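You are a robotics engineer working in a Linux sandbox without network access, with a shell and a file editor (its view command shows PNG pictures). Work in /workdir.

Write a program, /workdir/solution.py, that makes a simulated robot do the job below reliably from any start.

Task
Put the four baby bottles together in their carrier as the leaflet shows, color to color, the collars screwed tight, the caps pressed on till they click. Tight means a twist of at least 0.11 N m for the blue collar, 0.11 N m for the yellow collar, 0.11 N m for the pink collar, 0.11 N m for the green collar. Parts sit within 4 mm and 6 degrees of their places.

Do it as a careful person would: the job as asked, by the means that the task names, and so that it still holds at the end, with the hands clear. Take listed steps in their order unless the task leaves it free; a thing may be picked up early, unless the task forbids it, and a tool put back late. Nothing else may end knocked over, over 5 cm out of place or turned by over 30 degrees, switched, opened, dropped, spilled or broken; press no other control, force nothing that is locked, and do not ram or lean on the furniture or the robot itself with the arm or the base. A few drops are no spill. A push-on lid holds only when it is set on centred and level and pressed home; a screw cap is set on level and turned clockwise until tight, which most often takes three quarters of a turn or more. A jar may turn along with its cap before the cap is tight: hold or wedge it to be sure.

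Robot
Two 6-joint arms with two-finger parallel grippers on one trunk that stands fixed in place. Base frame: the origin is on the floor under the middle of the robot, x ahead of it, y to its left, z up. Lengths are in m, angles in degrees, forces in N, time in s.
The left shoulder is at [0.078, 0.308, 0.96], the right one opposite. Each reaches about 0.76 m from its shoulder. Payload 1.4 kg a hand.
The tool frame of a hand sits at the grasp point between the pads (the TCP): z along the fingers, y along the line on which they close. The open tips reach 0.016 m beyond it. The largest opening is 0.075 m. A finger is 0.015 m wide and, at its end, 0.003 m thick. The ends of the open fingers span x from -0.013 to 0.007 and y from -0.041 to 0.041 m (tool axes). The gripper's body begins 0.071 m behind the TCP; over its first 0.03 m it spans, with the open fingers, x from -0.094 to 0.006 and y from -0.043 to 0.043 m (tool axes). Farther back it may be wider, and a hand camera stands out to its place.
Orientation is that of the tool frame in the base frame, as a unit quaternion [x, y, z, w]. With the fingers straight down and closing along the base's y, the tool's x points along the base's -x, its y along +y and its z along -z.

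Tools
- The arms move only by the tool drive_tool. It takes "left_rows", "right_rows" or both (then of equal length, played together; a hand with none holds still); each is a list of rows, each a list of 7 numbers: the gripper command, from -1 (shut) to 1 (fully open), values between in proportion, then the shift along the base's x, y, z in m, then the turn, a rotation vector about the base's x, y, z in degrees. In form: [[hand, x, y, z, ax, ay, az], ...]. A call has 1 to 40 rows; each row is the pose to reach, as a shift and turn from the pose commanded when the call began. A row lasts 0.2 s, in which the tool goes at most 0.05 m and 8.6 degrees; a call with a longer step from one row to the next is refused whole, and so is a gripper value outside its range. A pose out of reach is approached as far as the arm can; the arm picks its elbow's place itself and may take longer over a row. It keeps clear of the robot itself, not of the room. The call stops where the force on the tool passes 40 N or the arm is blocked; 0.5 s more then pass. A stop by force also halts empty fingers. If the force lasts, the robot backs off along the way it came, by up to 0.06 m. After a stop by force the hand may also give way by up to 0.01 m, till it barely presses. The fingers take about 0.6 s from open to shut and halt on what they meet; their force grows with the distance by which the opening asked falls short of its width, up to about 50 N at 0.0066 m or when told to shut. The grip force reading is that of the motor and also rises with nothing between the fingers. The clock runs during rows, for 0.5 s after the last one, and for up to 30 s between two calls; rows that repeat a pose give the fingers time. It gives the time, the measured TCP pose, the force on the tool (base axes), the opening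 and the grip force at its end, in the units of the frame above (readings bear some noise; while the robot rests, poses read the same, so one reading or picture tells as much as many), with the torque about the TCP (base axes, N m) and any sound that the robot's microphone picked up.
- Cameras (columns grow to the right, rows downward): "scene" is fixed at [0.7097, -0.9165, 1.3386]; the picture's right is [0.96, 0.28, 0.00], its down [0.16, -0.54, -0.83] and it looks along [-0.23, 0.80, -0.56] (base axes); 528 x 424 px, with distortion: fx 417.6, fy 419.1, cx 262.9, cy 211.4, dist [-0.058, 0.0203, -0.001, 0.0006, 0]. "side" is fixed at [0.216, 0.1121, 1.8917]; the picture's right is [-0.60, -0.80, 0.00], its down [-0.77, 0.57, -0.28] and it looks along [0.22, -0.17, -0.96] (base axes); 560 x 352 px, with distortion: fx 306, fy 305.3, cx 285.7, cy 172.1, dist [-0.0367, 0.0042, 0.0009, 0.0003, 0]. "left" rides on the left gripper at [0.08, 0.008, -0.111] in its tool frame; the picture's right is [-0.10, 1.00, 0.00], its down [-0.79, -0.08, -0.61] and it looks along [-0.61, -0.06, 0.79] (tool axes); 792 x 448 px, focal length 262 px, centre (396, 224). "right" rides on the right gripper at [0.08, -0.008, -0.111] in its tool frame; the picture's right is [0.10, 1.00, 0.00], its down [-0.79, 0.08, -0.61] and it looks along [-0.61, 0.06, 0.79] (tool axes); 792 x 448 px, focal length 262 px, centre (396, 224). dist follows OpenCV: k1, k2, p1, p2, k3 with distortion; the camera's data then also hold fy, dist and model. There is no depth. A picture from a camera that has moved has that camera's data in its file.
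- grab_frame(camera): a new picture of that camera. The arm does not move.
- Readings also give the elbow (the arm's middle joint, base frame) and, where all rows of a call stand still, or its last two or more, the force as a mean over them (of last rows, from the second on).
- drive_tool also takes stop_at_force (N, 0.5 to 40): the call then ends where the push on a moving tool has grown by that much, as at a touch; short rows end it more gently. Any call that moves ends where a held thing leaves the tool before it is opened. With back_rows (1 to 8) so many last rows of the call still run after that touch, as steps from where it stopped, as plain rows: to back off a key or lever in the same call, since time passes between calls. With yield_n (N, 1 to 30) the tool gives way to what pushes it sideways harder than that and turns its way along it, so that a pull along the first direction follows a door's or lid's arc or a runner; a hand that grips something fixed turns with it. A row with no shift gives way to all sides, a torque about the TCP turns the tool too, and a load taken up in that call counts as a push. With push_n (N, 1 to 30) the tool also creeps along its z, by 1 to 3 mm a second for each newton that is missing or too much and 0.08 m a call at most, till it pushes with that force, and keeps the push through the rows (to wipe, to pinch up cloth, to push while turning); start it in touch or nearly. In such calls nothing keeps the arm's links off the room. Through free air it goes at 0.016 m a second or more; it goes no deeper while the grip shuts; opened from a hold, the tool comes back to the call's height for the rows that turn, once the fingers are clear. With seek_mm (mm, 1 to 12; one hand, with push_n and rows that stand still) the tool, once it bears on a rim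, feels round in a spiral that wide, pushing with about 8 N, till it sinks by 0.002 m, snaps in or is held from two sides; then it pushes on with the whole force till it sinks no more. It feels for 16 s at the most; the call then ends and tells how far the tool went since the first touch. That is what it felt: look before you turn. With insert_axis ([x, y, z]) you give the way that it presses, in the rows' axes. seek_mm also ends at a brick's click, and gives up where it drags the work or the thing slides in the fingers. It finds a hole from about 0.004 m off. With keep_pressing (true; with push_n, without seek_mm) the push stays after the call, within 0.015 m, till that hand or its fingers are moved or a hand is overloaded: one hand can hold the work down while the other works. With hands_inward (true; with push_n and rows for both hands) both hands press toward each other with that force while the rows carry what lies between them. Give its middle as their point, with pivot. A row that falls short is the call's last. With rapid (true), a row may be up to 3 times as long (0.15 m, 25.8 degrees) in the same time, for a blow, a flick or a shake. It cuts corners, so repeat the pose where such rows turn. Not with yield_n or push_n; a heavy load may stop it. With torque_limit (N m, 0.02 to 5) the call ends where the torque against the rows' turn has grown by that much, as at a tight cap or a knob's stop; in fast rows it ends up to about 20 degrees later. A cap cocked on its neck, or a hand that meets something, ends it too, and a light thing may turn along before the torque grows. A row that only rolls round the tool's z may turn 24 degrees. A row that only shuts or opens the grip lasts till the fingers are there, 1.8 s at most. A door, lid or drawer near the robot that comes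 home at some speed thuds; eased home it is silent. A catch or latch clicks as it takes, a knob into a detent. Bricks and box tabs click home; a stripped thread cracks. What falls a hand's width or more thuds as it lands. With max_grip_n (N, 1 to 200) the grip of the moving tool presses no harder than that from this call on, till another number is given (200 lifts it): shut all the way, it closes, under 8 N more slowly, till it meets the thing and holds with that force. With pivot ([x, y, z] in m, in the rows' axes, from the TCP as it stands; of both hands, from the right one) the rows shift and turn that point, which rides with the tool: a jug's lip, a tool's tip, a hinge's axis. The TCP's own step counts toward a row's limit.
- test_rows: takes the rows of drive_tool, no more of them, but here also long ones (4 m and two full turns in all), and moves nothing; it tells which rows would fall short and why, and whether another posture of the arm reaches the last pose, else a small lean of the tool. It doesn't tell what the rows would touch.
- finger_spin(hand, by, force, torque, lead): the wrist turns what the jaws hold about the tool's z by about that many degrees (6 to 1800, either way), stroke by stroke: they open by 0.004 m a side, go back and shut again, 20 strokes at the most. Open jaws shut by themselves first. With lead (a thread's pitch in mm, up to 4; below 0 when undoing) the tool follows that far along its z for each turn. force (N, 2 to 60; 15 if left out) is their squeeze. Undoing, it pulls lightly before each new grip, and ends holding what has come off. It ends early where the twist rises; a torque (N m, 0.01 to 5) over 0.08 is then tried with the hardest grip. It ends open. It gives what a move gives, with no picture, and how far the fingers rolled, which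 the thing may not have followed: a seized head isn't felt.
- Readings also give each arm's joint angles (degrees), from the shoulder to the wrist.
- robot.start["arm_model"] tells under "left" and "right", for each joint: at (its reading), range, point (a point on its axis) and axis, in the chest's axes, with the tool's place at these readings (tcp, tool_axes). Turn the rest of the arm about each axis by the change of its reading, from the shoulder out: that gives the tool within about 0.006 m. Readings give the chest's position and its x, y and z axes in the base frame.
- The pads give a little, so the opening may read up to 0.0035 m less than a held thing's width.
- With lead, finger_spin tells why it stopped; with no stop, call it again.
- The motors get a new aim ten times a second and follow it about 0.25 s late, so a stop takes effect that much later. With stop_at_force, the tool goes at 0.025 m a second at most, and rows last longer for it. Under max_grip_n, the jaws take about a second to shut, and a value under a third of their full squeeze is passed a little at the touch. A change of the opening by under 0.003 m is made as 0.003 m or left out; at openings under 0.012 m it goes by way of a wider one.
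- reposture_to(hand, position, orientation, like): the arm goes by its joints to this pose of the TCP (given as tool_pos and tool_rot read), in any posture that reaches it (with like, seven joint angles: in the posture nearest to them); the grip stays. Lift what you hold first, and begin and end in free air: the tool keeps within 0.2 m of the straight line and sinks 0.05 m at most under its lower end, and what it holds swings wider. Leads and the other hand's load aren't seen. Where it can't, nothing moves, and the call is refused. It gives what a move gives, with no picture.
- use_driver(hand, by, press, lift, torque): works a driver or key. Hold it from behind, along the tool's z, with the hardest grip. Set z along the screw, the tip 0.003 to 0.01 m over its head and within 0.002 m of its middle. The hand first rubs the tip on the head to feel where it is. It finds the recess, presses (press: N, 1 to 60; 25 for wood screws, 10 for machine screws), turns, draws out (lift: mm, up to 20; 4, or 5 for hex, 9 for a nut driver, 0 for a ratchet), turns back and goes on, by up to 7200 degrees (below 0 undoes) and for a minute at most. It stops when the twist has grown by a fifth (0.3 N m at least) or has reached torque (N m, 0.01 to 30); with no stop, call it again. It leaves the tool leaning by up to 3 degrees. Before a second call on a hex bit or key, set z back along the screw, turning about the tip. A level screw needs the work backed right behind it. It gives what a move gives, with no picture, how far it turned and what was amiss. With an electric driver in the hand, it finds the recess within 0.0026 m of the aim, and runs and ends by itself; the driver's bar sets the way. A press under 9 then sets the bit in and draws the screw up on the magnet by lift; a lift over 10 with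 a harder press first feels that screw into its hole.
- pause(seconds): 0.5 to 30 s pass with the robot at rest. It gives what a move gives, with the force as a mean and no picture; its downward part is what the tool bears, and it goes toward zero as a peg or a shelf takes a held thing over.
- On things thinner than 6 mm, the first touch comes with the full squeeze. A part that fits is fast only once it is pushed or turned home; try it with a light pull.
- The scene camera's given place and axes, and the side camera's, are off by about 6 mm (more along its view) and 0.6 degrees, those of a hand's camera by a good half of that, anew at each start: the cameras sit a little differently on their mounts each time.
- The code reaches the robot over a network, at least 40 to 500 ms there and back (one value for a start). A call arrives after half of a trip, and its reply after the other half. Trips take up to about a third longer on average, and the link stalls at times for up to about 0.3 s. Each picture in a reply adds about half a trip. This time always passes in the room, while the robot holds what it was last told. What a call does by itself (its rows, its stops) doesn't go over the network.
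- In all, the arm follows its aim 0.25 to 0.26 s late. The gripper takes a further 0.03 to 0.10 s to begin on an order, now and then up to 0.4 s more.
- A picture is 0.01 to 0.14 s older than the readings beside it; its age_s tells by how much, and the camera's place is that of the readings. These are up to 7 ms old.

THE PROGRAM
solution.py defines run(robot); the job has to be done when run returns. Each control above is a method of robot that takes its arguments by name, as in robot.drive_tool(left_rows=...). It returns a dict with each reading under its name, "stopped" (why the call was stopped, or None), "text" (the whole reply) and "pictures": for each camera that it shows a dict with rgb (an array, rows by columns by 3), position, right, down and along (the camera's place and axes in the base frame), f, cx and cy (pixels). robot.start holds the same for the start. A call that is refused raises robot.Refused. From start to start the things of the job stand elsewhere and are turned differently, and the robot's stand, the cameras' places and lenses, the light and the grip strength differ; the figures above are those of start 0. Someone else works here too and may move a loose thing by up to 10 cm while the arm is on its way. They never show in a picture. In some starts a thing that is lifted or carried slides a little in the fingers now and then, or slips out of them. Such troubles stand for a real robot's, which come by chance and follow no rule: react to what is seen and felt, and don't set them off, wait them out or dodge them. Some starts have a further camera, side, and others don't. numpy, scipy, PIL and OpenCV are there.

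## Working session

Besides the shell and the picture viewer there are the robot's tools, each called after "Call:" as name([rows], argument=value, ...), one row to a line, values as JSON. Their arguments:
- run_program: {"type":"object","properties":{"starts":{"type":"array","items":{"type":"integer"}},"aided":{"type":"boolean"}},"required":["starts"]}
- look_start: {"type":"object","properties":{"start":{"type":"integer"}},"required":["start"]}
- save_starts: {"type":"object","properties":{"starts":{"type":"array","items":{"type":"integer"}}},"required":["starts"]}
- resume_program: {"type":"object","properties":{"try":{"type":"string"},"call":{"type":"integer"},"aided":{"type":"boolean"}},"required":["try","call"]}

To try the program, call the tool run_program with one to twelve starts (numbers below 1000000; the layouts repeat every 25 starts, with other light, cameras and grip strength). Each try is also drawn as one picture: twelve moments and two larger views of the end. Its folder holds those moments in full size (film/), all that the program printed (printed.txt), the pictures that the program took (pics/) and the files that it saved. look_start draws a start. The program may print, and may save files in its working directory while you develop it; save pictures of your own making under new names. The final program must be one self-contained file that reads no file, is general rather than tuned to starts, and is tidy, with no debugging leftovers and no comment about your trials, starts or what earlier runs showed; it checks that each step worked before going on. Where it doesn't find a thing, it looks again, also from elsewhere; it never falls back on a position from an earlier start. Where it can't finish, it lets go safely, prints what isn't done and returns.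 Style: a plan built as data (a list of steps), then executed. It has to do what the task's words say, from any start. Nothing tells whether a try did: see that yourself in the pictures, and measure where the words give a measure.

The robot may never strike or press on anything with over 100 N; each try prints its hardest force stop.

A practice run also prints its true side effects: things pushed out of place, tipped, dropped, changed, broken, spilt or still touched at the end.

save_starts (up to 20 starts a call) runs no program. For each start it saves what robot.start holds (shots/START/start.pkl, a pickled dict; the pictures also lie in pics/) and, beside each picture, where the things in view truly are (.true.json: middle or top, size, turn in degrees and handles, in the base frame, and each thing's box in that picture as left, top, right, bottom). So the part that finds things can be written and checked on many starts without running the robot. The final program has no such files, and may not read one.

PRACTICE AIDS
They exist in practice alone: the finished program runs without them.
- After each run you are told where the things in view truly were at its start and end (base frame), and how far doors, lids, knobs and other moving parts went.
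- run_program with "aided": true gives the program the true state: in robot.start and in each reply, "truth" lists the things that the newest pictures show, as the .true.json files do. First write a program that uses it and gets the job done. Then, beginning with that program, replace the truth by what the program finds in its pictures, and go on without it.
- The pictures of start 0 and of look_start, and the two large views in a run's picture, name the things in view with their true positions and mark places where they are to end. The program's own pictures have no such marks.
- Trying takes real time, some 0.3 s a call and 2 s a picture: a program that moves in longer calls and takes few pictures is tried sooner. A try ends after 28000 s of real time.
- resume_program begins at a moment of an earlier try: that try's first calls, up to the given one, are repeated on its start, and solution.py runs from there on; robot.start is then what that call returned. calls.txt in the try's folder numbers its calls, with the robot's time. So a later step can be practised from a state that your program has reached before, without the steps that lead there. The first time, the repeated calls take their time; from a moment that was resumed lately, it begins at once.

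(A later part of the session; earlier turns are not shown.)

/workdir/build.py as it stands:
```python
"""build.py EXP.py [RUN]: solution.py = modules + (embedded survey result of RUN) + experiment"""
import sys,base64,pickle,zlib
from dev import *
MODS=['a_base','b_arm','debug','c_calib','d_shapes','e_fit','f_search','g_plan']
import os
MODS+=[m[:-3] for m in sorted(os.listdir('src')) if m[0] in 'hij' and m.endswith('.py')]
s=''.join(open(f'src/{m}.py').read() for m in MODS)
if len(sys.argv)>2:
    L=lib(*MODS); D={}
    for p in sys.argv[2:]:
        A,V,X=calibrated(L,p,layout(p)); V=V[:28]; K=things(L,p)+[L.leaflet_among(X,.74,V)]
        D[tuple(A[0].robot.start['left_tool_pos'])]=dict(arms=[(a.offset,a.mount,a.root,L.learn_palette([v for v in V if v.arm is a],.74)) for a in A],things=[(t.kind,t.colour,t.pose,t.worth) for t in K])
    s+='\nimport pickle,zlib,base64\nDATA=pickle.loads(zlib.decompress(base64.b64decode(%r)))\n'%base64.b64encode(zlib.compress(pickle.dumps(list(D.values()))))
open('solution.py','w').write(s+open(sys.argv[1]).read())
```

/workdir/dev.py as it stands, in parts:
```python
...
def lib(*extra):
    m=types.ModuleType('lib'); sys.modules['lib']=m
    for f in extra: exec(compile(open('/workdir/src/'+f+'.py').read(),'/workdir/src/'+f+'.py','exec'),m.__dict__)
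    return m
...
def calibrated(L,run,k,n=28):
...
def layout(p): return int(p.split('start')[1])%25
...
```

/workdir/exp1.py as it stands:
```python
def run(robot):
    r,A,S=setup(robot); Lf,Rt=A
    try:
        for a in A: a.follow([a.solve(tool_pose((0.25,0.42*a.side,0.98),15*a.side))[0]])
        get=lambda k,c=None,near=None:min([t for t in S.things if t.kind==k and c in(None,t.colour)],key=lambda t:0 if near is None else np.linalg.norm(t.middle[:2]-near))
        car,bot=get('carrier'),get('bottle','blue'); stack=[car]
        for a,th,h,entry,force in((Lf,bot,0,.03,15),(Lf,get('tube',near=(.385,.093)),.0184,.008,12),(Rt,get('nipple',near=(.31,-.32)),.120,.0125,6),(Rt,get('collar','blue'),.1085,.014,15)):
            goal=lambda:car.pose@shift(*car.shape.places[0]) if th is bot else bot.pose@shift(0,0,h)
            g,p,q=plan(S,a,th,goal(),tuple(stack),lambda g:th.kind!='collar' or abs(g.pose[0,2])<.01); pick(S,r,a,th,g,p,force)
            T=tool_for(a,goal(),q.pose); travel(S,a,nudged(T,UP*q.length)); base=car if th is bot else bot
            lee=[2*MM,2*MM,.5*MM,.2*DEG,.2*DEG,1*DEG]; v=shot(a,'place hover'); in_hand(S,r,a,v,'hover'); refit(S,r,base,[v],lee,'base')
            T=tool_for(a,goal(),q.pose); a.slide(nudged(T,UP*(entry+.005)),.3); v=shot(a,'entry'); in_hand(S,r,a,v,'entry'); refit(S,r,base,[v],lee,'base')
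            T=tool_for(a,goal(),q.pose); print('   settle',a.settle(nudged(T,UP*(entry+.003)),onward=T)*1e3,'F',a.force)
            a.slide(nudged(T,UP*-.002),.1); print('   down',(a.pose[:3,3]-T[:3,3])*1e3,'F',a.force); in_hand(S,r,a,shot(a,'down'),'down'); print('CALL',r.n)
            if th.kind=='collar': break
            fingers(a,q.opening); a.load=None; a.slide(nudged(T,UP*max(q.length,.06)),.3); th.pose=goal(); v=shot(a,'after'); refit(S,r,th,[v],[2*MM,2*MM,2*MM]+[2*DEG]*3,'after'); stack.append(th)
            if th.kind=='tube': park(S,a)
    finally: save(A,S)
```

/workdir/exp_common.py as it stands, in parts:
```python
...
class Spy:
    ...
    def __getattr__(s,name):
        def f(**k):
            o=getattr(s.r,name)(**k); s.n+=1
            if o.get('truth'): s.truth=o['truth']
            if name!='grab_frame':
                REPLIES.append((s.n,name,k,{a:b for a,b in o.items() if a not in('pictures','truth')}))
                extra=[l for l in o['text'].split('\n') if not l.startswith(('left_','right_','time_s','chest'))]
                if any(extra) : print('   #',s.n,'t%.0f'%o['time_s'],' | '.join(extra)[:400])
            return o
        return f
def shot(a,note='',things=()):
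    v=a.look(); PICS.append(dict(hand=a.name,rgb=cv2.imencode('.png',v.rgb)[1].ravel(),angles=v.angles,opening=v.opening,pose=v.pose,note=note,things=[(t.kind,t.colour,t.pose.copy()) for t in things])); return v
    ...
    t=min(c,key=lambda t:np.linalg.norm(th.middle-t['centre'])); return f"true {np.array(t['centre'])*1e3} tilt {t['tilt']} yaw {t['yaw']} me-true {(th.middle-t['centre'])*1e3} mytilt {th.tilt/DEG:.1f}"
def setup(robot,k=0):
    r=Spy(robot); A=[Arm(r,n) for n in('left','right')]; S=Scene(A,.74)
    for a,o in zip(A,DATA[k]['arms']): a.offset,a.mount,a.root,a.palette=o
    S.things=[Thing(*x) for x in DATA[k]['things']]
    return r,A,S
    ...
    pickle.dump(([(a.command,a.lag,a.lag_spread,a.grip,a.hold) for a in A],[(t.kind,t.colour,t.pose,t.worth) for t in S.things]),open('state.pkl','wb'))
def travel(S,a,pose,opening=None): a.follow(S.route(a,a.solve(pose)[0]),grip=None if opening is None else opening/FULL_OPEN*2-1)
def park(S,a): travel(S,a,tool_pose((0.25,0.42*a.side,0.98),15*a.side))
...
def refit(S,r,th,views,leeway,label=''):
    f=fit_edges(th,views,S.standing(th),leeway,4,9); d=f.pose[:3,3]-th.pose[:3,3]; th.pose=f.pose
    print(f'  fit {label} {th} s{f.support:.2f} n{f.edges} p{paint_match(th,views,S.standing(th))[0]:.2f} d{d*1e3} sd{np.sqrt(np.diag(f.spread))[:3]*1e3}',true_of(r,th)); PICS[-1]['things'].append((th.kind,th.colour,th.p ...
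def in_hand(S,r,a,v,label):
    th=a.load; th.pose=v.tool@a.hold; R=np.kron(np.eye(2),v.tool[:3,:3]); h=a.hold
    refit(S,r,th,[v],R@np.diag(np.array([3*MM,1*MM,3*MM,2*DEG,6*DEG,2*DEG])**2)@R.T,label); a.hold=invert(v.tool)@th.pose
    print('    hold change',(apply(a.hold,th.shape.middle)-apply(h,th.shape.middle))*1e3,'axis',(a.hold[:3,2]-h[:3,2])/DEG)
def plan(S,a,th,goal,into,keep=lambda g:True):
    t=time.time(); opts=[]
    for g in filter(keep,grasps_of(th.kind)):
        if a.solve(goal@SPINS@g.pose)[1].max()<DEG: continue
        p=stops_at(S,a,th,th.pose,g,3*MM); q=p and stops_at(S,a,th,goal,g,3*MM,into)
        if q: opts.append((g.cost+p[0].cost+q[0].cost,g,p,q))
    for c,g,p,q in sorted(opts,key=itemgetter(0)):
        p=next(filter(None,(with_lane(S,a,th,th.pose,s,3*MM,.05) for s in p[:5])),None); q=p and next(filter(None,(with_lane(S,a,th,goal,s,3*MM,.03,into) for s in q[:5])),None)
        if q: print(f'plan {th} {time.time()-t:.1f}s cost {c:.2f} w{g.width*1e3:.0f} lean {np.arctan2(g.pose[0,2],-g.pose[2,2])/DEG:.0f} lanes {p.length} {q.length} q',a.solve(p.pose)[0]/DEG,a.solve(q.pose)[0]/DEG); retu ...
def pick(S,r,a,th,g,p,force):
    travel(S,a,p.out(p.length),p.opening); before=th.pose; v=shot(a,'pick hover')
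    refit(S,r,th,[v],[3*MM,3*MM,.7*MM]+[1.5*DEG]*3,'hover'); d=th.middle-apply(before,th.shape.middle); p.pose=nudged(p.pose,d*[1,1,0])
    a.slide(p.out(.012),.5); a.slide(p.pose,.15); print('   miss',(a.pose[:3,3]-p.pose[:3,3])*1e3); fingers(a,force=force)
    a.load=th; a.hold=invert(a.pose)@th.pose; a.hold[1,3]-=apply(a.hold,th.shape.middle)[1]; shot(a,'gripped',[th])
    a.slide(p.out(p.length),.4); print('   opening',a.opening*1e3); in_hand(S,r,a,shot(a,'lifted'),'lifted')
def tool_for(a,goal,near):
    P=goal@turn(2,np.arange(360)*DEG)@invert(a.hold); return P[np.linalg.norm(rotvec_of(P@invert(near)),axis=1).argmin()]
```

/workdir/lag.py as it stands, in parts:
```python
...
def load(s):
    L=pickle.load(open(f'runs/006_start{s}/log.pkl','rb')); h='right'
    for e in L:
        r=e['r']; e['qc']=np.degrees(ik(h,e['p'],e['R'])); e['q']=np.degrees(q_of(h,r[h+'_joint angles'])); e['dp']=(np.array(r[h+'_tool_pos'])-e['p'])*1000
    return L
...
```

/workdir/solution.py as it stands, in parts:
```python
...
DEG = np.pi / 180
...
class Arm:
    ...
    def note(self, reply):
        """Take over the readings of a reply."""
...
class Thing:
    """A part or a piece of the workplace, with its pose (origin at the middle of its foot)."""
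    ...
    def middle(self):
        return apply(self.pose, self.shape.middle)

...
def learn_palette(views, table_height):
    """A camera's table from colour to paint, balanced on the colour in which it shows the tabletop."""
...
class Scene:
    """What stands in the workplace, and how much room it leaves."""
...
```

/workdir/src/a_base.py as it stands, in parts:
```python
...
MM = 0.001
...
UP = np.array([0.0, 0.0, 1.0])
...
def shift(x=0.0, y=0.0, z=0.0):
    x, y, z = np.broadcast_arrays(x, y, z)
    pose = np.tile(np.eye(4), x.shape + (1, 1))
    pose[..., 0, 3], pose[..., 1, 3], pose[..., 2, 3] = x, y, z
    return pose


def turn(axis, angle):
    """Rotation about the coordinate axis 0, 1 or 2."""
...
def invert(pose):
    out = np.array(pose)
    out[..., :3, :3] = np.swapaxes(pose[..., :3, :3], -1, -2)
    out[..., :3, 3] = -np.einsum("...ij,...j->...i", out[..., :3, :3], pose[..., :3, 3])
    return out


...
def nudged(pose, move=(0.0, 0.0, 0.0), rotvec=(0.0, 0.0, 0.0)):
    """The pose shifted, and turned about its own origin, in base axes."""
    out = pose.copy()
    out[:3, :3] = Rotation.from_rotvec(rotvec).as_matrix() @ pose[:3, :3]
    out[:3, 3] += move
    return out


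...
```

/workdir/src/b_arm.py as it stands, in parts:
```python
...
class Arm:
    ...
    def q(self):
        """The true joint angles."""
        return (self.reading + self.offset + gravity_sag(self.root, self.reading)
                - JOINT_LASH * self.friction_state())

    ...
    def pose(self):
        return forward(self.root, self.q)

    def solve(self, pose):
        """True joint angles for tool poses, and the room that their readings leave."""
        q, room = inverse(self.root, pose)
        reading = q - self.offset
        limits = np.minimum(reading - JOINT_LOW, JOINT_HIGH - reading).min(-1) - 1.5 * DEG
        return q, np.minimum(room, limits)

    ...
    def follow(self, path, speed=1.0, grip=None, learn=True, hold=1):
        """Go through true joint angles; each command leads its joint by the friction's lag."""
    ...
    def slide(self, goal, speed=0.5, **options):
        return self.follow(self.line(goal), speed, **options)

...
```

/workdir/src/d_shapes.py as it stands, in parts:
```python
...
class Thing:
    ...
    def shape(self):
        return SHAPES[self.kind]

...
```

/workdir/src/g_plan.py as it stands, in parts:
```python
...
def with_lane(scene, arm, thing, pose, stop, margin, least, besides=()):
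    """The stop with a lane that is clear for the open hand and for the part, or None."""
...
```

```bash
cd /workdir && cat runs/013_start111/printed.txt | cut -c1-260 | head -40; ls runs/013_start111; cat runs/013_start111/calls.txt | head -40 | cut -c1-200
```

```text
   # 1 t2 left joints allow a turn about the tool's z of: [100.0, -150.0]
   # 2 t4 right joints allow a turn about the tool's z of: [140.0, -110.0]
plan blue bottle 0.6s cost 0.00 w53 lean 0 lanes 0.064 0.064 q [ -3.03  17.33 118.26  44.49   0.57  -3.06] [-49.6   50.25  64.81  64.74   0.39   0.28]
   # 3 t7 left joints allow a turn about the tool's z of: [120.0, -120.0]
  fit hover blue bottle s0.78 n222 p0.08 d[ 0.92 -0.07  0.43] sd[0.16 0.1  0.34] true [354. 284. 808.] tilt 0 yaw 31.0 me-true [ 0.49  0.05 -1.79] mytilt 0.8
   # 5 t9 left joints allow a turn about the tool's z of: [120.0, -120.0]
   # 6 t11 left joints allow a turn about the tool's z of: [120.0, -120.0]
   miss [0.14 0.31 0.41]
   # 7 t14 left joints allow a turn about the tool's z of: [120.0, -120.0]
   fingers 52.1 force 16.3 F [-2.6  0.5  1.9]
   # 9 t16 left joints allow a turn about the tool's z of: [120.0, -120.0]
   opening 52.1
  fit lifted blue bottle s0.74 n201 p0.80 d[ 0.14  0.35 -0.35] sd[0.13 0.08 0.18] true [358. 285. 871.] tilt 0 yaw 32.0 me-true [-1.39  0.81 -1.6 ] mytilt 1.0
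    hold change [-0.07  0.39  0.35] axis [0.06 0.04 0.  ]
   # 11 t20 left joints allow a turn about the tool's z of: [120.0, -120.0]
  fit hover blue bottle s0.70 n200 p0.83 d[-0.07 -0.16 -0.13] sd[0.1  0.14 0.18] true [364. -24. 869.] tilt 0 yaw -18.0 me-true [-1.2  -0.7   0.43] mytilt 0.6
    hold change [-0.11 -0.09  0.13] axis [-0.03  0.07 -0.  ]
  fit base white carrier s0.60 n780 p0.83 d[ 0.34 -1.41 -0.03] sd[0.12 0.08 0.22] true [486. -23. 758.] tilt 0 yaw 0.0 me-true [  0.62  -0.98 -13.89] mytilt 1.0
   # 13 t22 left joints allow a turn about the tool's z of: [120.0, -120.0]
  fit entry blue bottle s0.62 n201 p0.84 d[0.56 1.25 0.  ] sd[0.11 0.15 0.18] true [362. -22. 836.] tilt 1 yaw -18.0 me-true [ 0.05 -0.19  0.58] mytilt 0.9
    hold change [0.28 0.58 0.01] axis [-0.32 -0.63  0.  ]
  fit base white carrier s0.58 n708 p0.81 d[ 0.88 -0.72  0.5 ] sd[0.11 0.08 0.19] true [486. -23. 758.] tilt 0 yaw 0.0 me-true [  1.49  -1.68 -13.4 ] mytilt 1.4
   # 15 t24 left joints allow a turn about the tool's z of: [120.0, -120.0]
   # 16 t26 left joints allow a turn about the tool's z of: [120.0, -120.0]
   # 17 t28 left joints allow a turn about the tool's z of: [120.0, -120.0]
   # 18 t30 left joints allow a turn about the tool's z of: [120.0, -120.0]
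   settle [-1.35 -1.27 -0.92] F [-0.1 -0.1  1.5]
   # 19 t33 left joints allow a turn about the tool's z of: [120.0, -120.0]
   down [0.59 0.56 4.71] F [ 3.3 -3.4  5.9]
  fit down blue bottle s0.73 n184 p0.82 d[-0.51 -1.46 -0.01] sd[0.12 0.15 0.17] true [363. -23. 809.] tilt 1 yaw -18.0 me-true [ 0.49 -1.53 -0.61] mytilt 1.3
    hold change [-0.38 -0.64  0.03] axis [ 0.39  0.67 -0.  ]
CALL 20
   # 21 t34 left joints allow a turn about the tool's z of: [120.0, -120.0]
   fingers 69.1 force 0.0 F [0.3 0.8 1.9]
   # 22 t37 left joints allow a turn about the tool's z of: [120.0, -120.0]
  fit after blue bottle s0.72 n200 p0.10 d[-0.68  1.46  4.93] sd[0.16 0.2  0.39] true [363. -23. 809.] tilt 0 yaw -18.0 me-true [ 0.02 -0.39  0.2 ] mytilt 0.9
plan teal tube 0.1s cost 2.07 w20 lean -30 lanes 0.056 0.032 q [-38.91  12.67 162.76 -42.53  -5.66   7.2 ] [-33.32  47.71  66.15  76.61  28.72 -67.85]
   # 24 t41 left joints allow a turn about the tool's z of: [110.0, -130.0]
  fit hover teal tube s0.69 n130 p0.63 d[ 2.12 -1.17  0.01] sd[0.47 0.4  0.35] true [385.  93. 756.] tilt 77 yaw -130.0 me-true [ 2.2  -0.36 -0.9 ] mytilt 77.2
   # 26 t43 left joints allow a turn about the tool's z of: [110.0, -40.0]
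calls.txt
film
film.png
log.pkl
pics
printed.txt
solution.py
state.pkl
1 1.7 s drive_tool
2 4.3 s drive_tool
3 7.2 s drive_tool
4 7.5 s grab_frame
5 9.4 s drive_tool
6 11.2 s drive_tool
7 13.6 s drive_tool
8 13.8 s grab_frame
9 16.1 s drive_tool
10 16.4 s grab_frame
11 20.0 s drive_tool
12 20.3 s grab_frame
13 22.3 s drive_tool
14 22.5 s grab_frame
15 24.5 s drive_tool
16 26.2 s drive_tool
17 28.0 s drive_tool
18 29.8 s drive_tool
19 32.9 s drive_tool
20 33.2 s grab_frame
21 34.5 s drive_tool
22 36.9 s drive_tool
23 37.1 s grab_frame
24 40.9 s drive_tool
25 41.1 s grab_frame
26 43.2 s drive_tool
27 45.0 s drive_tool
28 46.9 s drive_tool
29 47.2 s grab_frame
30 49.7 s drive_tool
31 49.9 s grab_frame
```

View /workdir/runs/013_start111/film.png

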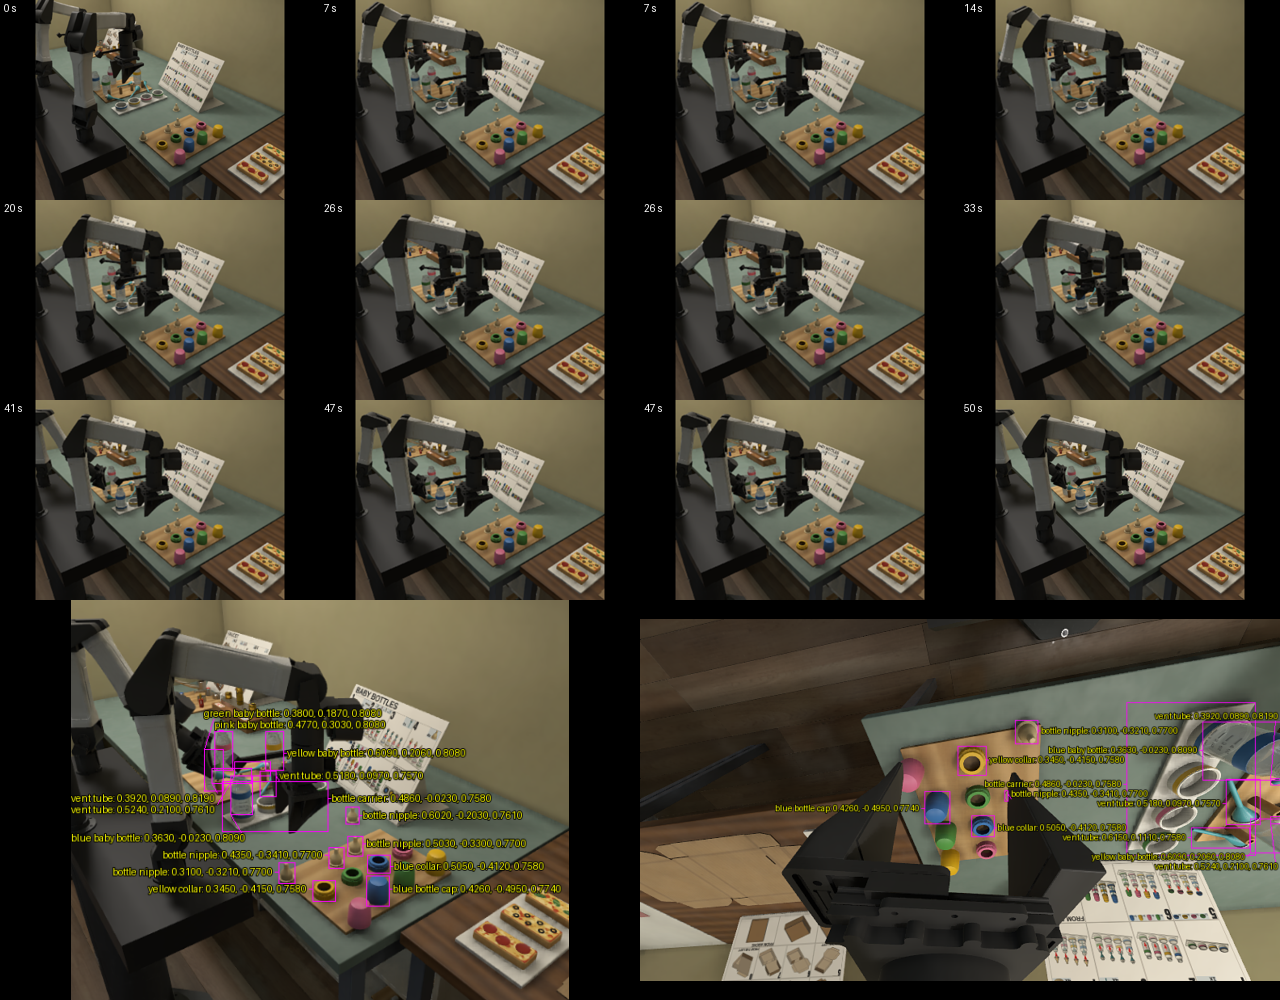

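```bash
cd /workdir
python - <<'EOF'
import re
s=open('exp_common.py').read()
s=s.replace("if not l.startswith(('left_','right_','time_s','chest'))","if not l.startswith(('left_','right_','time_s','chest')) and 'joints allow a turn' not in l")
s=s.replace("def plan(S,a,th,goal,into,keep=lambda g:True):","def plan(S,a,th,goal,into,keep=lambda g:True,least=.03):").replace("with_lane(S,a,th,goal,s,3*MM,.03,into)","with_lane(S,a,th,goal,s,3*MM,least,into)")
open('exp_common.py','w').write(s)
s=open('exp1.py').read()
s=s.replace("(Lf,bot,0,.03,15)","(Lf,bot,0,.026,15)").replace(".0184,.008,12",".0184,.099,12").replace(".1085,.014,15",".1085,.054,15")
s=s.replace("car.pose@shift(*car.shape.places[0])","car.pose@shift(*car.shape.places[0]+[0,0,.004])")
s=s.replace("abs(g.pose[0,2])<.01)","abs(g.pose[0,2])<.01,entry+.01)")
s=s.replace("a.slide(nudged(T,UP*-.002),.1);","a.slide(nudged(T,UP*.02),.25) if entry>.03 else 0; in_hand(S,r,a,shot(a,'mid'),'mid') if entry>.03 else 0; T=tool_for(a,goal(),q.pose); a.slide(nudged(T,UP*-.002),.1);")
s=s.replace("max(q.length,.06)",".06")
open('exp1.py','w').write(s)
EOF
cat exp_common.py exp1.py > tmp/e.py; OMP_NUM_THREADS=1 python build.py tmp/e.py 012_start111
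```

```text
(no output)
```

Call:
run_program(starts=[111], aided=true)

```text
start 111: the program crashed; ended at 110 s after 66 calls; force stops 0; side effects: none; picture: runs/014_start111/film.png
truly, at the start (base frame, m): bottle carrier middle [0.486, -0.023, 0.758], turned 0.0 degrees; blue baby bottle middle [0.354, 0.284, 0.808], turned 31.0 degrees; vent tube middle [0.385, 0.093, 0.756], turned -130.0 degrees; bottle nipple middle [0.31, -0.321, 0.77], turned -2.0 degrees; yellow baby bottle middle [0.609, 0.206, 0.808], turned 81.0 degrees; vent tube middle [0.519, 0.095, 0.757], turned 120.0 degrees; bottle nipple middle [0.435, -0.341, 0.77], turned 167.0 degrees; pink baby bottle middle [0.477, 0.303, 0.808], turned -9.0 degrees; vent tube middle [0.524, 0.21, 0.761], turned 63.0 degrees; bottle nipple middle [0.503, -0.33, 0.77], turned 91.0 degrees; green baby bottle middle [0.38, 0.187, 0.808], turned -39.0 degrees; vent tube middle [0.615, 0.111, 0.758], turned 161.0 degrees; bottle nipple middle [0.602, -0.203, 0.761], turned 87.0 degrees; blue collar middle [0.505, -0.412, 0.758], turned 91.0 degrees; blue bottle cap middle [0.426, -0.495, 0.774], turned 91.0 degrees; yellow collar middle [0.345, -0.415, 0.758], turned 91.0 degrees
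truly, at the end (base frame, m): bottle carrier middle [0.486, -0.023, 0.758], turned 0.0 degrees; blue baby bottle middle [0.364, -0.022, 0.809], turned -18.0 degrees; vent tube middle [0.364, -0.022, 0.825], turned 118.0 degrees; bottle nipple middle [0.365, -0.022, 0.891], turned 44.0 degrees; yellow baby bottle middle [0.609, 0.206, 0.808], turned 81.0 degrees; vent tube middle [0.518, 0.097, 0.757], turned 119.0 degrees; bottle nipple middle [0.435, -0.341, 0.77], turned 167.0 degrees; pink baby bottle middle [0.477, 0.303, 0.808], turned -9.0 degrees; vent tube middle [0.524, 0.21, 0.761], turned 63.0 degrees; bottle nipple middle [0.503, -0.33, 0.77], turned 91.0 degrees; green baby bottle middle [0.38, 0.187, 0.808], turned -39.0 degrees; vent tube middle [0.615, 0.111, 0.758], turned 161.0 degrees; bottle nipple middle [0.602, -0.203, 0.761], turned 87.0 degrees; blue collar middle [0.505, -0.412, 0.758], turned 91.0 degrees; blue bottle cap middle [0.426, -0.495, 0.774], turned 91.0 degrees; yellow collar middle [0.345, -0.415, 0.758], turned 91.0 degrees
22.78 130.11  27.83  -0.56   0.01] [43.25 42.43 65.86 72.22  0.04  2.78]
  fit hover beige nipple s0.62 n118 p1.01 d[ 1.24 -0.19  0.45] sd[0.33 0.13 0.62] true [ 310. -321.  770.] tilt 0 yaw -2.0 me-true [ 1.21  0.21 -0.05] mytilt 0.5
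   miss [-0.18 -0.61  0.76]
   fingers 26.6 force 6.6 F [-2.   1.5  0.9]
   opening 26.599999999999998
  fit lifted beige nipple s0.62 n76 p0.79 d[-0.86  0.59  1.69] sd[0.66 0.13 0.93] true [ 315. -320.  828.] tilt 1 yaw -2.0 me-true [-1.93  0.09  1.17] mytilt 2.0
    hold change [ 1.15  0.36 -1.7 ] axis [ 0.7  -0.46  0.01]
  fit hover beige nipple s0.69 n73 p0.75 d[-0.21 -0.62  0.85] sd[0.44 0.42 0.89] true [363. -20. 940.] tilt 1 yaw 44.0 me-true [-2.87 -1.11  1.23] mytilt 1.6
    hold change [ 0.71 -0.16 -0.84] axis [0.39 0.53 0.01]
  fit base blue bottle s0.67 n130 p0.93 d[ 1.07 -0.76  0.1 ] sd[0.18 0.17 0.47] true [364. -22. 809.] tilt 0 yaw -18.0 me-true [-0.88 -0.77  0.62] mytilt 0.6
  fit entry beige nipple s0.62 n74 p0.74 d[ 0.4   0.35 -0.45] sd[0.43 0.44 0.91] true [366. -22. 903.] tilt 1 yaw 44.0 me-true [-1.57 -1.79  1.57] mytilt 0.4
    hold change [-0.5  -0.01  0.43] axis [ 0.1  -0.04  0.  ]
  fit base blue bottle s0.66 n126 p0.96 d[ 0.6  -0.08  0.04] sd[0.16 0.16 0.46] true [364. -22. 809.] tilt 0 yaw -18.0 me-true [-0.28 -0.86  0.67] mytilt 0.6
   settle [-0.36 -0.98 -3.37] F [-0.5 -0.1  2.1]
   down [0.25 0.34 0.04] F [0.1 0.1 4.3]
  fit down beige nipple s0.65 n73 p0.73 d[-0.46 -0.79  1.04] sd[0.43 0.44 0.9 ] true [365. -22. 891.] tilt 1 yaw 44.0 me-true [-1.93 -1.06  1.84] mytilt 0.8
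    hold change [ 1.03 -0.18 -1.02] axis [0.39 0.36 0.01]
CALL 65
   fingers 43.6 force 0.0 F [-1.2  0.   0.7]
Traceback (most recent call last):
  File "solution.py", line 1498, in run
    fingers(a,q.opening); a.load=None; a.slide(nudged(T,UP*.06),.3); th.pose=goal(); v=shot(a,'after'); refit(S,r,th,[v],[2*MM,2*MM,2*MM]+[2*DEG]*3,'after'); stack.append(th)
                                       ~~~~~~~^^^^^^^^^^^^^^^^^^^^^
  File "solution.py", line 385, in slide
    return self.follow(self.line(goal), speed, **options)
                       ~~~~~~~~~^^^^^^
  File "solution.py", line 381, in line
    raise Failed("a straight move leaves the arm's reach")
<run_path>.Failed: a straight move leaves the arm's reach
```

```bash
cd /workdir && cat runs/014_start111/printed.txt | cut -c1-220 | sed -n 20,48p; cat > harness.py <<'EOF'

# ---- dev harness
import pickle,time,io,zlib,base64
np.set_printoptions(precision=2,suppress=True,linewidth=170)
PICS=[];REPLIES=[];CKPT={}
def dumps(obj):
    G=globals()
    class P(pickle.Pickler):
        def persistent_id(s,o):
            if type(o).__name__ in('Spy','FakeRobot','Robot'): return 'ROBOT'
            if isinstance(o,type) and G.get(o.__name__) is o and o.__module__==Thing.__module__: return o.__name__
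    b=io.BytesIO(); P(b).dump(obj); return zlib.compress(b.getvalue(),1)
def loads(data,robot):
    G=globals()
    class U(pickle.Unpickler):
        def persistent_load(s,n): return robot if n=='ROBOT' else G[n]
    return U(io.BytesIO(zlib.decompress(data))).load()
class Spy:
    def __init__(s,r,n=0): s.r=r; s.start=r.start; s.Refused=r.Refused; s.n=n; s.truth=r.start.get('truth',[]); s.t=0
    def __getattr__(s,name):
        def f(**k):
            s.n+=1; o=getattr(s.r,name)(**k)
            if o.get('truth'): s.truth=o['truth']
            if name!='grab_frame':
                s.t=o.get('time_s',s.t)
                for a in('pictures',): o.pop(a,None)
                REPLIES.append((s.n,name,k,{a:b for a,b in o.items() if a!='truth'}))
                extra=[l for l in o['text'].split('\n') if not l.startswith(('left_','right_','time_s','chest')) and 'joints allow a turn' not in l]
                if any(extra) : print('   #',s.n,'t%.0f'%s.t,' | '.join(extra)[:500])
            return o
        return f
def checkpoint(r,obj,label=''):
    CKPT[r.n]=dumps(obj); print('CKPT',r.n,'t%.0f'%r.t,label)
def flush():
    pickle.dump((PICS,REPLIES),open('log.pkl','wb')); pickle.dump(CKPT,open('ckpt.pkl','wb'))
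EOF
python - <<'EOF'
s=open('/workdir/exp_common.py').read()
s=s[s.index('def shot'):]
a=s.index('def setup'); b=s.index('def travel')
s=s[:a]+'''def setup(robot):
    r=Spy(robot,RESUME[0]); S=loads(RESUME[1],r); return r,S.arms,S
'''+s[b:]
s+='''
get=lambda S,k,c=None,near=None:min([t for t in S.things if t.kind==k and c in(None,t.colour)],key=lambda t:0 if near is None else np.linalg.norm(t.middle[:2]-near))
def tell(a,label=''):
    y=a.reply; P=a.pose; print(f"   {label} pos",P[:3,3]*1e3,'yaw %.1f'%(np.arctan2(-P[1,0],-P[0,0])/DEG),'z',P[:2,2]/DEG,'F',a.force,'M',np.array(y[a.name+'_moment']),'w %.1f g %.1f'%(a.opening*1e3,y[a.name+'_grasp_force']),'lag',(a.command-a.reading)/DEG)
def truths(r,*words):
    for t in r.truth:
        if any(w in t['name'] for w in words) and np.hypot(t['centre'][0]-NEAR[0],t['centre'][1]-NEAR[1])<.04 or 'carrier' in t['name'] and 'carrier' in words: print('      T',{k:v for k,v in t.items() if k not in('box','size','seen_in','cameras')})
NEAR=[.364,-.022]
'''
open('/workdir/exp_common.py','w').write(s)
EOF
cat > build.py <<'EOF'
"""build.py EXP.py [RUN CALL]: solution.py = modules + harness + (checkpoint) + exp_common + experiment"""
import sys,base64,pickle,os
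MODS=['a_base','b_arm','debug','c_calib','d_shapes','e_fit','f_search','g_plan']
MODS+=[m[:-3] for m in sorted(os.listdir('src')) if m[0] in 'hijklm' and m.endswith('.py')]
if __name__=='__main__':
    s=''.join(open(f'src/{m}.py').read() for m in MODS)+open('harness.py').read()
    if len(sys.argv)>2:
        C=pickle.load(open(f'runs/{sys.argv[2]}/ckpt.pkl','rb')); n=int(sys.argv[3])
        s+='\nRESUME=(%d,base64.b64decode(%r))\n'%(n,base64.b64encode(C[n]))
    else: s+='\nRESUME=None\n'
    open('solution.py','w').write(s+open('exp_common.py').read()+open(sys.argv[1]).read())
EOF
cat > t25.py <<'EOF'
from dev import *
from build import MODS
L=lib(*MODS); exec(open('harness.py').read(),L.__dict__)
p='012_start111'; A,V,X=calibrated(L,p,layout(p))
st,th=pickle.load(open('runs/014_start111/state.pkl','rb')); P,R=pickle.load(open('runs/014_start111/log.pkl','rb'))
S=L.Scene(A,.74); S.things=[L.Thing(*x) for x in th]
for a,s in zip(A,st):
    a.palette=L.learn_palette([v for v in V[:28] if v.arm is a],.74); a.command,a.lag,a.lag_spread,a.grip,a.hold=s; a.note(R[-1][3])
print(R[-1][3]['text']); print(R[-1][3].keys())
pickle.dump({66:L.dumps(S)},open('runs/014_start111/ckpt.pkl','wb'))
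EOF
OMP_NUM_THREADS=1 python t25.py; python -c "
import json,glob
for t in json.load(open(glob.glob('/workdir/shots/11/pics/*scene*.true.json')[0]))[:3] if isinstance(json.load(open(glob.glob('/workdir/shots/11/pics/*scene*.true.json')[0])),list) else [json.load(open(glob.glob('/workdir/shots/11/pics/*scene*.true.json')[0]))]: print(str(t)[:600])"
```

```text
  fit after blue bottle s0.74 n201 p0.10 d[-0.23  1.61  2.05] sd[0.15 0.2  0.39] true [364. -22. 809.] tilt 0 yaw -18.0 me-true [ 0.12 -0.11  0.48] mytilt 0.8
plan teal tube 0.2s cost 2.07 w20 lean -30 lanes 0.056 0.112 q [-38.91  12.67 162.76 -42.53  -5.66   7.2 ] [-66.3   38.19  81.83  63.16 -29.31  82.36]
  fit hover teal tube s0.72 n128 p0.63 d[ 1.97 -1.29 -0.03] sd[0.47 0.41 0.35] true [385.  93. 756.] tilt 77 yaw -130.0 me-true [ 2.05 -0.47 -0.96] mytilt 77.2
   miss [-0.5   1.25 -1.17]
   fingers 18.7 force 7.4 F [-0.4 -1.3  0.5]
   opening 18.700000000000003
  fit lifted teal tube s0.66 n55 p0.46 d[ 1.53 -1.89 -0.25] sd[1.03 1.02 0.87] true [390.  88. 816.] tilt 78 yaw -131.0 me-true [ 1.05 -0.86 -2.21] mytilt 77.8
    hold change [-1.38 -0.33  1.94] axis [0.11 0.19 0.06]
  fit hover teal tube s0.68 n45 p0.87 d[-0.57 -0.3  -0.41] sd[0.83 0.86 1.11] true [362. -23. 936.] tilt 1 yaw 118.0 me-true [-1.22  1.37  0.35] mytilt 0.9
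    hold change [-0.47 -0.05  0.21] axis [ 0.29 -0.01  0.17]
  fit base blue bottle s0.20 n72 p0.99 d[-0.6   0.82 -0.01] sd[0.44 0.56 0.5 ] true [364. -22. 809.] tilt 0 yaw -18.0 me-true [-0.47  0.72  0.47] mytilt 0.8
  fit entry teal tube s0.67 n45 p0.84 d[-0.34 -0.03 -0.48] sd[0.85 0.86 1.13] true [363. -24. 925.] tilt 1 yaw 118.0 me-true [-0.28  1.08  0.48] mytilt 0.5
    hold change [-0.4  -0.09  0.32] axis [0.11 0.07 0.06]
  fit base blue bottle s0.18 n64 p1.01 d[-1.53 -0.56  0.05] sd[0.47 0.76 0.5 ] true [364. -22. 809.] tilt 0 yaw -18.0 me-true [-2.04  0.14  0.52] mytilt 0.8
   settle [-0.65 -0.17  0.3 ] F [0.5 0.  1. ]
  fit mid teal tube s0.70 n44 p0.79 d[0.47 0.59 0.21] sd[0.86 0.83 1.12] true [359. -21. 845.] tilt 1 yaw 118.0 me-true [-0.42 -1.17  0.29] mytilt 0.1
    hold change [ 0.42 -0.16 -0.  ] axis [-0.3   0.12 -0.17]
   down [ 1.05  0.7  -0.38] F [-0.5 -0.2  1.1]
  fit down teal tube s0.67 n45 p0.87 d[-0.23 -0.08  0.74] sd[0.86 0.84 1.13] true [362. -21. 825.] tilt 0 yaw 118.0 me-true [0.68 0.23 1.39] mytilt 0.8
    hold change [ 0.3   0.05 -0.68] axis [0.13 0.08 0.08]
CALL 43
   fingers 35.6 force 0.1 F [ 0.2 -3.4  1.5]
  fit after teal tube s0.58 n91 p1.01 d[ 0.73 -0.46  1.42] sd[0.88 0.91 1.23] true [363. -22. 825.] tilt 0 yaw 118.0 me-true [-0.03  0.19  2.49] mytilt 0.9
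plan beige nipple 0.3s cost 0.00 w27 lean 0 lanes 0.056 0.048 q [ -5.57  22.78 130.11  27.83  -0.56   0.01] [43.25 42.43 65.86 72.22  0.04  2.78]
  fit hover beige nipple s0.62 n118 p1.01 d[ 1.24 -0.19  0.45] sd[0.33 0.13 0.62] true [ 310. -321.  770.] tilt 0 yaw -2.0 me-true [ 1.21  0.21 -0.05] mytilt 0.5
   miss [-0.18 -0.61  0.76]
   fingers 26.6 force 6.6 F [-2.   1.5  0.9]
   opening 26.599999999999998
  fit lifted beige nipple s0.62 n76 p0.79 d[-0.86  0.59  1.69] sd[0.66 0.13 0.93] true [ 315. -320.  828.] tilt 1 yaw -2.0 me-true [-1.93  0.09  1.17] mytilt 2.0
time_s: 109.6
left_tool_pos: [0.2442, 0.4343, 0.9831]
left_tool_rot: [-0.113, 0.993, 0.028, 0.03]
left_ft_force: [1.9, 0.1, 0.3]
left_mean force: [1.62, 0.66, 0.76]
left_moment: [0.04, 0.02, -0.03]
left_gripper_width: 0.0356
left_grasp_force: 0.0
left_joint angles: [-31.6, -4.8, 0.0, 108.0, 72.3, 91.4, -18.7]
left_elbow: [0.058, 0.2992, 1.223]
right_tool_pos: [0.361, -0.015, 0.8912]
right_tool_rot: [-0.337, 0.941, 0.011, 0.0]
right_ft_force: [-1.2, 0.0, 0.7]
right_mean force: [-0.56, -0.22, 0.2]
right_moment: [-0.03, 0.0, 0.02]
right_gripper_width: 0.0436
right_grasp_force: 0.0
right_joint angles: [42.6, 44.4, 0.0, 63.2, 71.9, 88.9, 3.2]
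right_elbow: [0.2109, -0.161, 1.1491]
right joints allow a turn about the tool's z of: [120.0, -120.0]
chest position: [0.0, -0.0001, 0.96]
chest axes: [[1.0, 0.0, 0.0], [0.0, 1.0, 0.0], [0.0, 0.0, 1.0]]
dict_keys(['stopped', 'text', 'time_s', 'left_tool_pos', 'left_tool_rot', 'left_ft_force', 'left_mean force', 'left_moment', 'left_gripper_width', 'left_grasp_force', 'left_joint angles', 'left_elbow', 'right_tool_pos', 'right_tool_rot', 'right_ft_force', 'right_mean force', 'right_moment', 'right_gripper_width', 'right_grasp_force', 'right_joint angles', 'right_elbow', "right joints allow a turn about the tool's z of", 'chest position', 'chest axes'])
{'time_s': 0.0, 'things': [{'name': 'bottle carrier', 'centre': [0.486, -0.023, 0.758], 'size': [0.33, 0.09, 0.036], 'yaw': 0.0, 'tilt': 0, 'foot_top_z': [0.74, 0.776], 'box': [257, 191, 406, 247]}, {'name': 'blue baby bottle', 'centre': [0.354, 0.284, 0.808], 'size': [0.052, 0.053, 0.118], 'yaw': 31.0, 'tilt': 0, 'foot_top_z': [0.749, 0.867], 'box': [316, 127, 337, 169]}, {'name': 'vent tube', 'centre': [0.385, 0.093, 0.756], 'size': [0.036, 0.036, 0.114], 'yaw': -130.0, 'tilt': 77, 'foot_top_z': [0.723, 0.79], 'box': [296, 174, 319, 199]}, {'name': 'bottle nipple', 'centre': [0.31, -0.321, 0
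```

```bash
cd /workdir && cat > exp2.py <<'EOF'
def arc(a,centre,angle,dz=0,speed=.8,start=None,**k):
    P=a.pose if start is None else start; n=int(abs(angle)/4)+1; C=shift(*centre)
    path=[a.solve(shift(0,0,dz*t)@C@turn(2,angle*DEG*t)@invert(C)@P)[0] for t in np.arange(1,n+1)/n]
    return a.follow(path,speed,learn=False,**k)
def run(robot):
    r,A,S=setup(robot); Lf,a=A
    try:
        car,bot=get(S,'carrier'),get(S,'bottle','blue'); nip=a.load=None; nip=get(S,'nipple',near=(.364,-.022)); tube=get(S,'tube',near=(.364,-.022)); nip.pose=bot.pose@shift(0,0,.12)
        a.slide(nudged(a.pose,UP*.045),.3); stack=[car,bot,tube,nip]
        th=get(S,'collar','blue'); goal=lambda:bot.pose@shift(0,0,.1085)
        g,p,q=plan(S,a,th,goal(),tuple(stack),lambda g:abs(g.pose[0,2])<.01,.06); pick(S,r,a,th,g,p,15)
        T=tool_for(a,goal(),q.pose); travel(S,a,nudged(T,UP*q.length))
        lee=[2*MM,2*MM,.5*MM,.2*DEG,.2*DEG,1*DEG]; v=shot(a,'place hover'); in_hand(S,r,a,v,'hover'); refit(S,r,bot,[v],lee,'base'); refit(S,r,nip,[v],lee,'base')
        checkpoint(r,S,'hover')
        T=tool_for(a,goal(),q.pose); a.slide(nudged(T,UP*.03),.3); v=shot(a,'entry'); in_hand(S,r,a,v,'entry'); refit(S,r,bot,[v],lee,'base');  refit(S,r,nip,[v],lee,'base')
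        T=tool_for(a,goal(),q.pose); tell(a,'entry'); print(T[:3,3]*1e3)
        for h in(.01,.003,-.002,-.007):
            a.slide(nudged(T,UP*h),.1,learn=False); tell(a,f'h{h}'); shot(a,'down',[th]); truths(r,'collar','nipple','bottle')
        checkpoint(r,S,'set on')
        P=nudged(T,UP*-.007); c=goal()[:3,3]
        for k in range(4):
            arc(a,c,-28,start=P); P=shift(*c)@turn(2,-28*DEG)@shift(*-c)@P; tell(a,f'arc{k}'); shot(a,'arc',[th]); truths(r,'collar','bottle')
        checkpoint(r,S,'turned')
    finally: flush()
EOF
OMP_NUM_THREADS=1 python build.py exp2.py 014_start111 66
```

```text
(no output)
```

Call:
resume_program(try="014_start111", call=66, aided=true)

```text
start 111: the program ran to its end; ended at 152 s after 29 calls; force stops 0; side effects: bottle blue collar is still touched; picture: runs/015_start111/film.png
truly, at the start (base frame, m): bottle carrier middle [0.486, -0.023, 0.758], turned 0.0 degrees; blue baby bottle middle [0.354, 0.284, 0.808], turned 31.0 degrees; vent tube middle [0.385, 0.093, 0.756], turned -130.0 degrees; bottle nipple middle [0.31, -0.321, 0.77], turned -2.0 degrees; yellow baby bottle middle [0.609, 0.206, 0.808], turned 81.0 degrees; vent tube middle [0.519, 0.095, 0.757], turned 120.0 degrees; bottle nipple middle [0.435, -0.341, 0.77], turned 167.0 degrees; pink baby bottle middle [0.477, 0.303, 0.808], turned -9.0 degrees; vent tube middle [0.524, 0.21, 0.761], turned 63.0 degrees; bottle nipple middle [0.503, -0.33, 0.77], turned 91.0 degrees; green baby bottle middle [0.38, 0.187, 0.808], turned -39.0 degrees; vent tube middle [0.615, 0.111, 0.758], turned 161.0 degrees; bottle nipple middle [0.602, -0.203, 0.761], turned 87.0 degrees; blue collar middle [0.505, -0.412, 0.758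], turned 91.0 degrees; blue bottle cap middle [0.426, -0.495, 0.774], turned 91.0 degrees; yellow collar middle [0.345, -0.415, 0.758], turned 91.0 degrees
truly, at the end (base frame, m): bottle carrier middle [0.486, -0.023, 0.758], turned 0.0 degrees; blue baby bottle middle [0.364, -0.022, 0.809], turned -110.0 degrees; vent tube middle [0.364, -0.022, 0.825], turned 26.0 degrees; bottle nipple middle [0.366, -0.022, 0.891], turned -49.0 degrees; yellow baby bottle middle [0.609, 0.206, 0.808], turned 81.0 degrees; vent tube middle [0.518, 0.097, 0.757], turned 119.0 degrees; bottle nipple middle [0.435, -0.341, 0.77], turned 167.0 degrees; pink baby bottle middle [0.477, 0.303, 0.808], turned -9.0 degrees; vent tube middle [0.524, 0.21, 0.761], turned 63.0 degrees; bottle nipple middle [0.503, -0.33, 0.77], turned 91.0 degrees; green baby bottle middle [0.38, 0.187, 0.808], turned -39.0 degrees; vent tube middle [0.615, 0.111, 0.758], turned 161.0 degrees; bottle nipple middle [0.602, -0.203, 0.761], turned 87.0 degrees; blue collar middle [0.364, -0.021, 0.873], turned 25.0 degrees; blue bottle cap middle [0.426, -0.495, 0.774], turned 91.0 degrees; yellow collar middle [0.345, -0.415, 0.758], turned 91.0 degrees
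-0.14]
      T {'name': 'blue baby bottle', 'centre': [0.362, -0.023, 0.809], 'yaw': -19.0, 'tilt': 1, 'foot_top_z': [0.75, 0.868]}
      T {'name': 'bottle nipple', 'centre': [0.363, -0.021, 0.891], 'yaw': 43.0, 'tilt': 1, 'foot_top_z': [0.87, 0.912]}
      T {'name': 'blue collar', 'centre': [0.363, -0.022, 0.873], 'yaw': 137.0, 'tilt': 1, 'foot_top_z': [0.863, 0.883]}
CKPT 87 t140 set on
   arc0 pos [361.38 -20.21 879.  ] yaw 12.4 z [-0.96 -0.75] F [3.6 3.3 1.9] M [-0.09  0.03  0.02] w 48.0 g 16.0 lag [-0.24 -0.84  0.3  -0.78 -0.78  0.51]
      T {'name': 'blue baby bottle', 'centre': [0.363, -0.022, 0.809], 'yaw': -39.0, 'tilt': 1, 'foot_top_z': [0.75, 0.869]}
      T {'name': 'bottle nipple', 'centre': [0.363, -0.02, 0.891], 'yaw': 22.0, 'tilt': 1, 'foot_top_z': [0.87, 0.912]}
      T {'name': 'blue collar', 'centre': [0.362, -0.021, 0.873], 'yaw': 109.0, 'tilt': 1, 'foot_top_z': [0.863, 0.883]}
   arc1 pos [362.03 -19.9  879.12] yaw -15.6 z [-1.06  0.23] F [4.5 3.  1.3] M [-0.12 -0.03  0.03] w 48.0 g 15.4 lag [-0.16 -0.73  0.22 -0.65 -0.81  0.58]
      T {'name': 'blue baby bottle', 'centre': [0.363, -0.022, 0.809], 'yaw': -63.0, 'tilt': 1, 'foot_top_z': [0.75, 0.869]}
      T {'name': 'bottle nipple', 'centre': [0.364, -0.021, 0.891], 'yaw': -2.0, 'tilt': 1, 'foot_top_z': [0.87, 0.912]}
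      T {'name': 'blue collar', 'centre': [0.363, -0.021, 0.873], 'yaw': 81.0, 'tilt': 1, 'foot_top_z': [0.863, 0.883]}
   arc2 pos [363.22 -20.54 878.94] yaw -43.8 z [-1.14  1.06] F [3.7 2.6 1. ] M [-0.1  -0.01  0.02] w 48.0 g 15.5 lag [ 0.01 -0.99  0.6  -0.98 -0.69  0.66]
      T {'name': 'blue baby bottle', 'centre': [0.363, -0.022, 0.809], 'yaw': -89.0, 'tilt': 1, 'foot_top_z': [0.75, 0.869]}
      T {'name': 'bottle nipple', 'centre': [0.365, -0.021, 0.891], 'yaw': -27.0, 'tilt': 1, 'foot_top_z': [0.87, 0.913]}
      T {'name': 'blue collar', 'centre': [0.364, -0.021, 0.873], 'yaw': 53.0, 'tilt': 1, 'foot_top_z': [0.863, 0.883]}
   arc3 pos [363.12 -19.6  879.2 ] yaw -71.5 z [-0.45  1.95] F [3.9 1.7 1.2] M [-0.07 -0.01  0.03] w 48.0 g 15.2 lag [ 0.44 -0.83  0.42 -0.94 -0.58  0.88]
      T {'name': 'blue baby bottle', 'centre': [0.364, -0.022, 0.809], 'yaw': -110.0, 'tilt': 1, 'foot_top_z': [0.75, 0.869]}
      T {'name': 'bottle nipple', 'centre': [0.366, -0.022, 0.891], 'yaw': -49.0, 'tilt': 1, 'foot_top_z': [0.87, 0.913]}
      T {'name': 'blue collar', 'centre': [0.364, -0.021, 0.873], 'yaw': 25.0, 'tilt': 1, 'foot_top_z': [0.863, 0.883]}
CKPT 95 t151 turned
```

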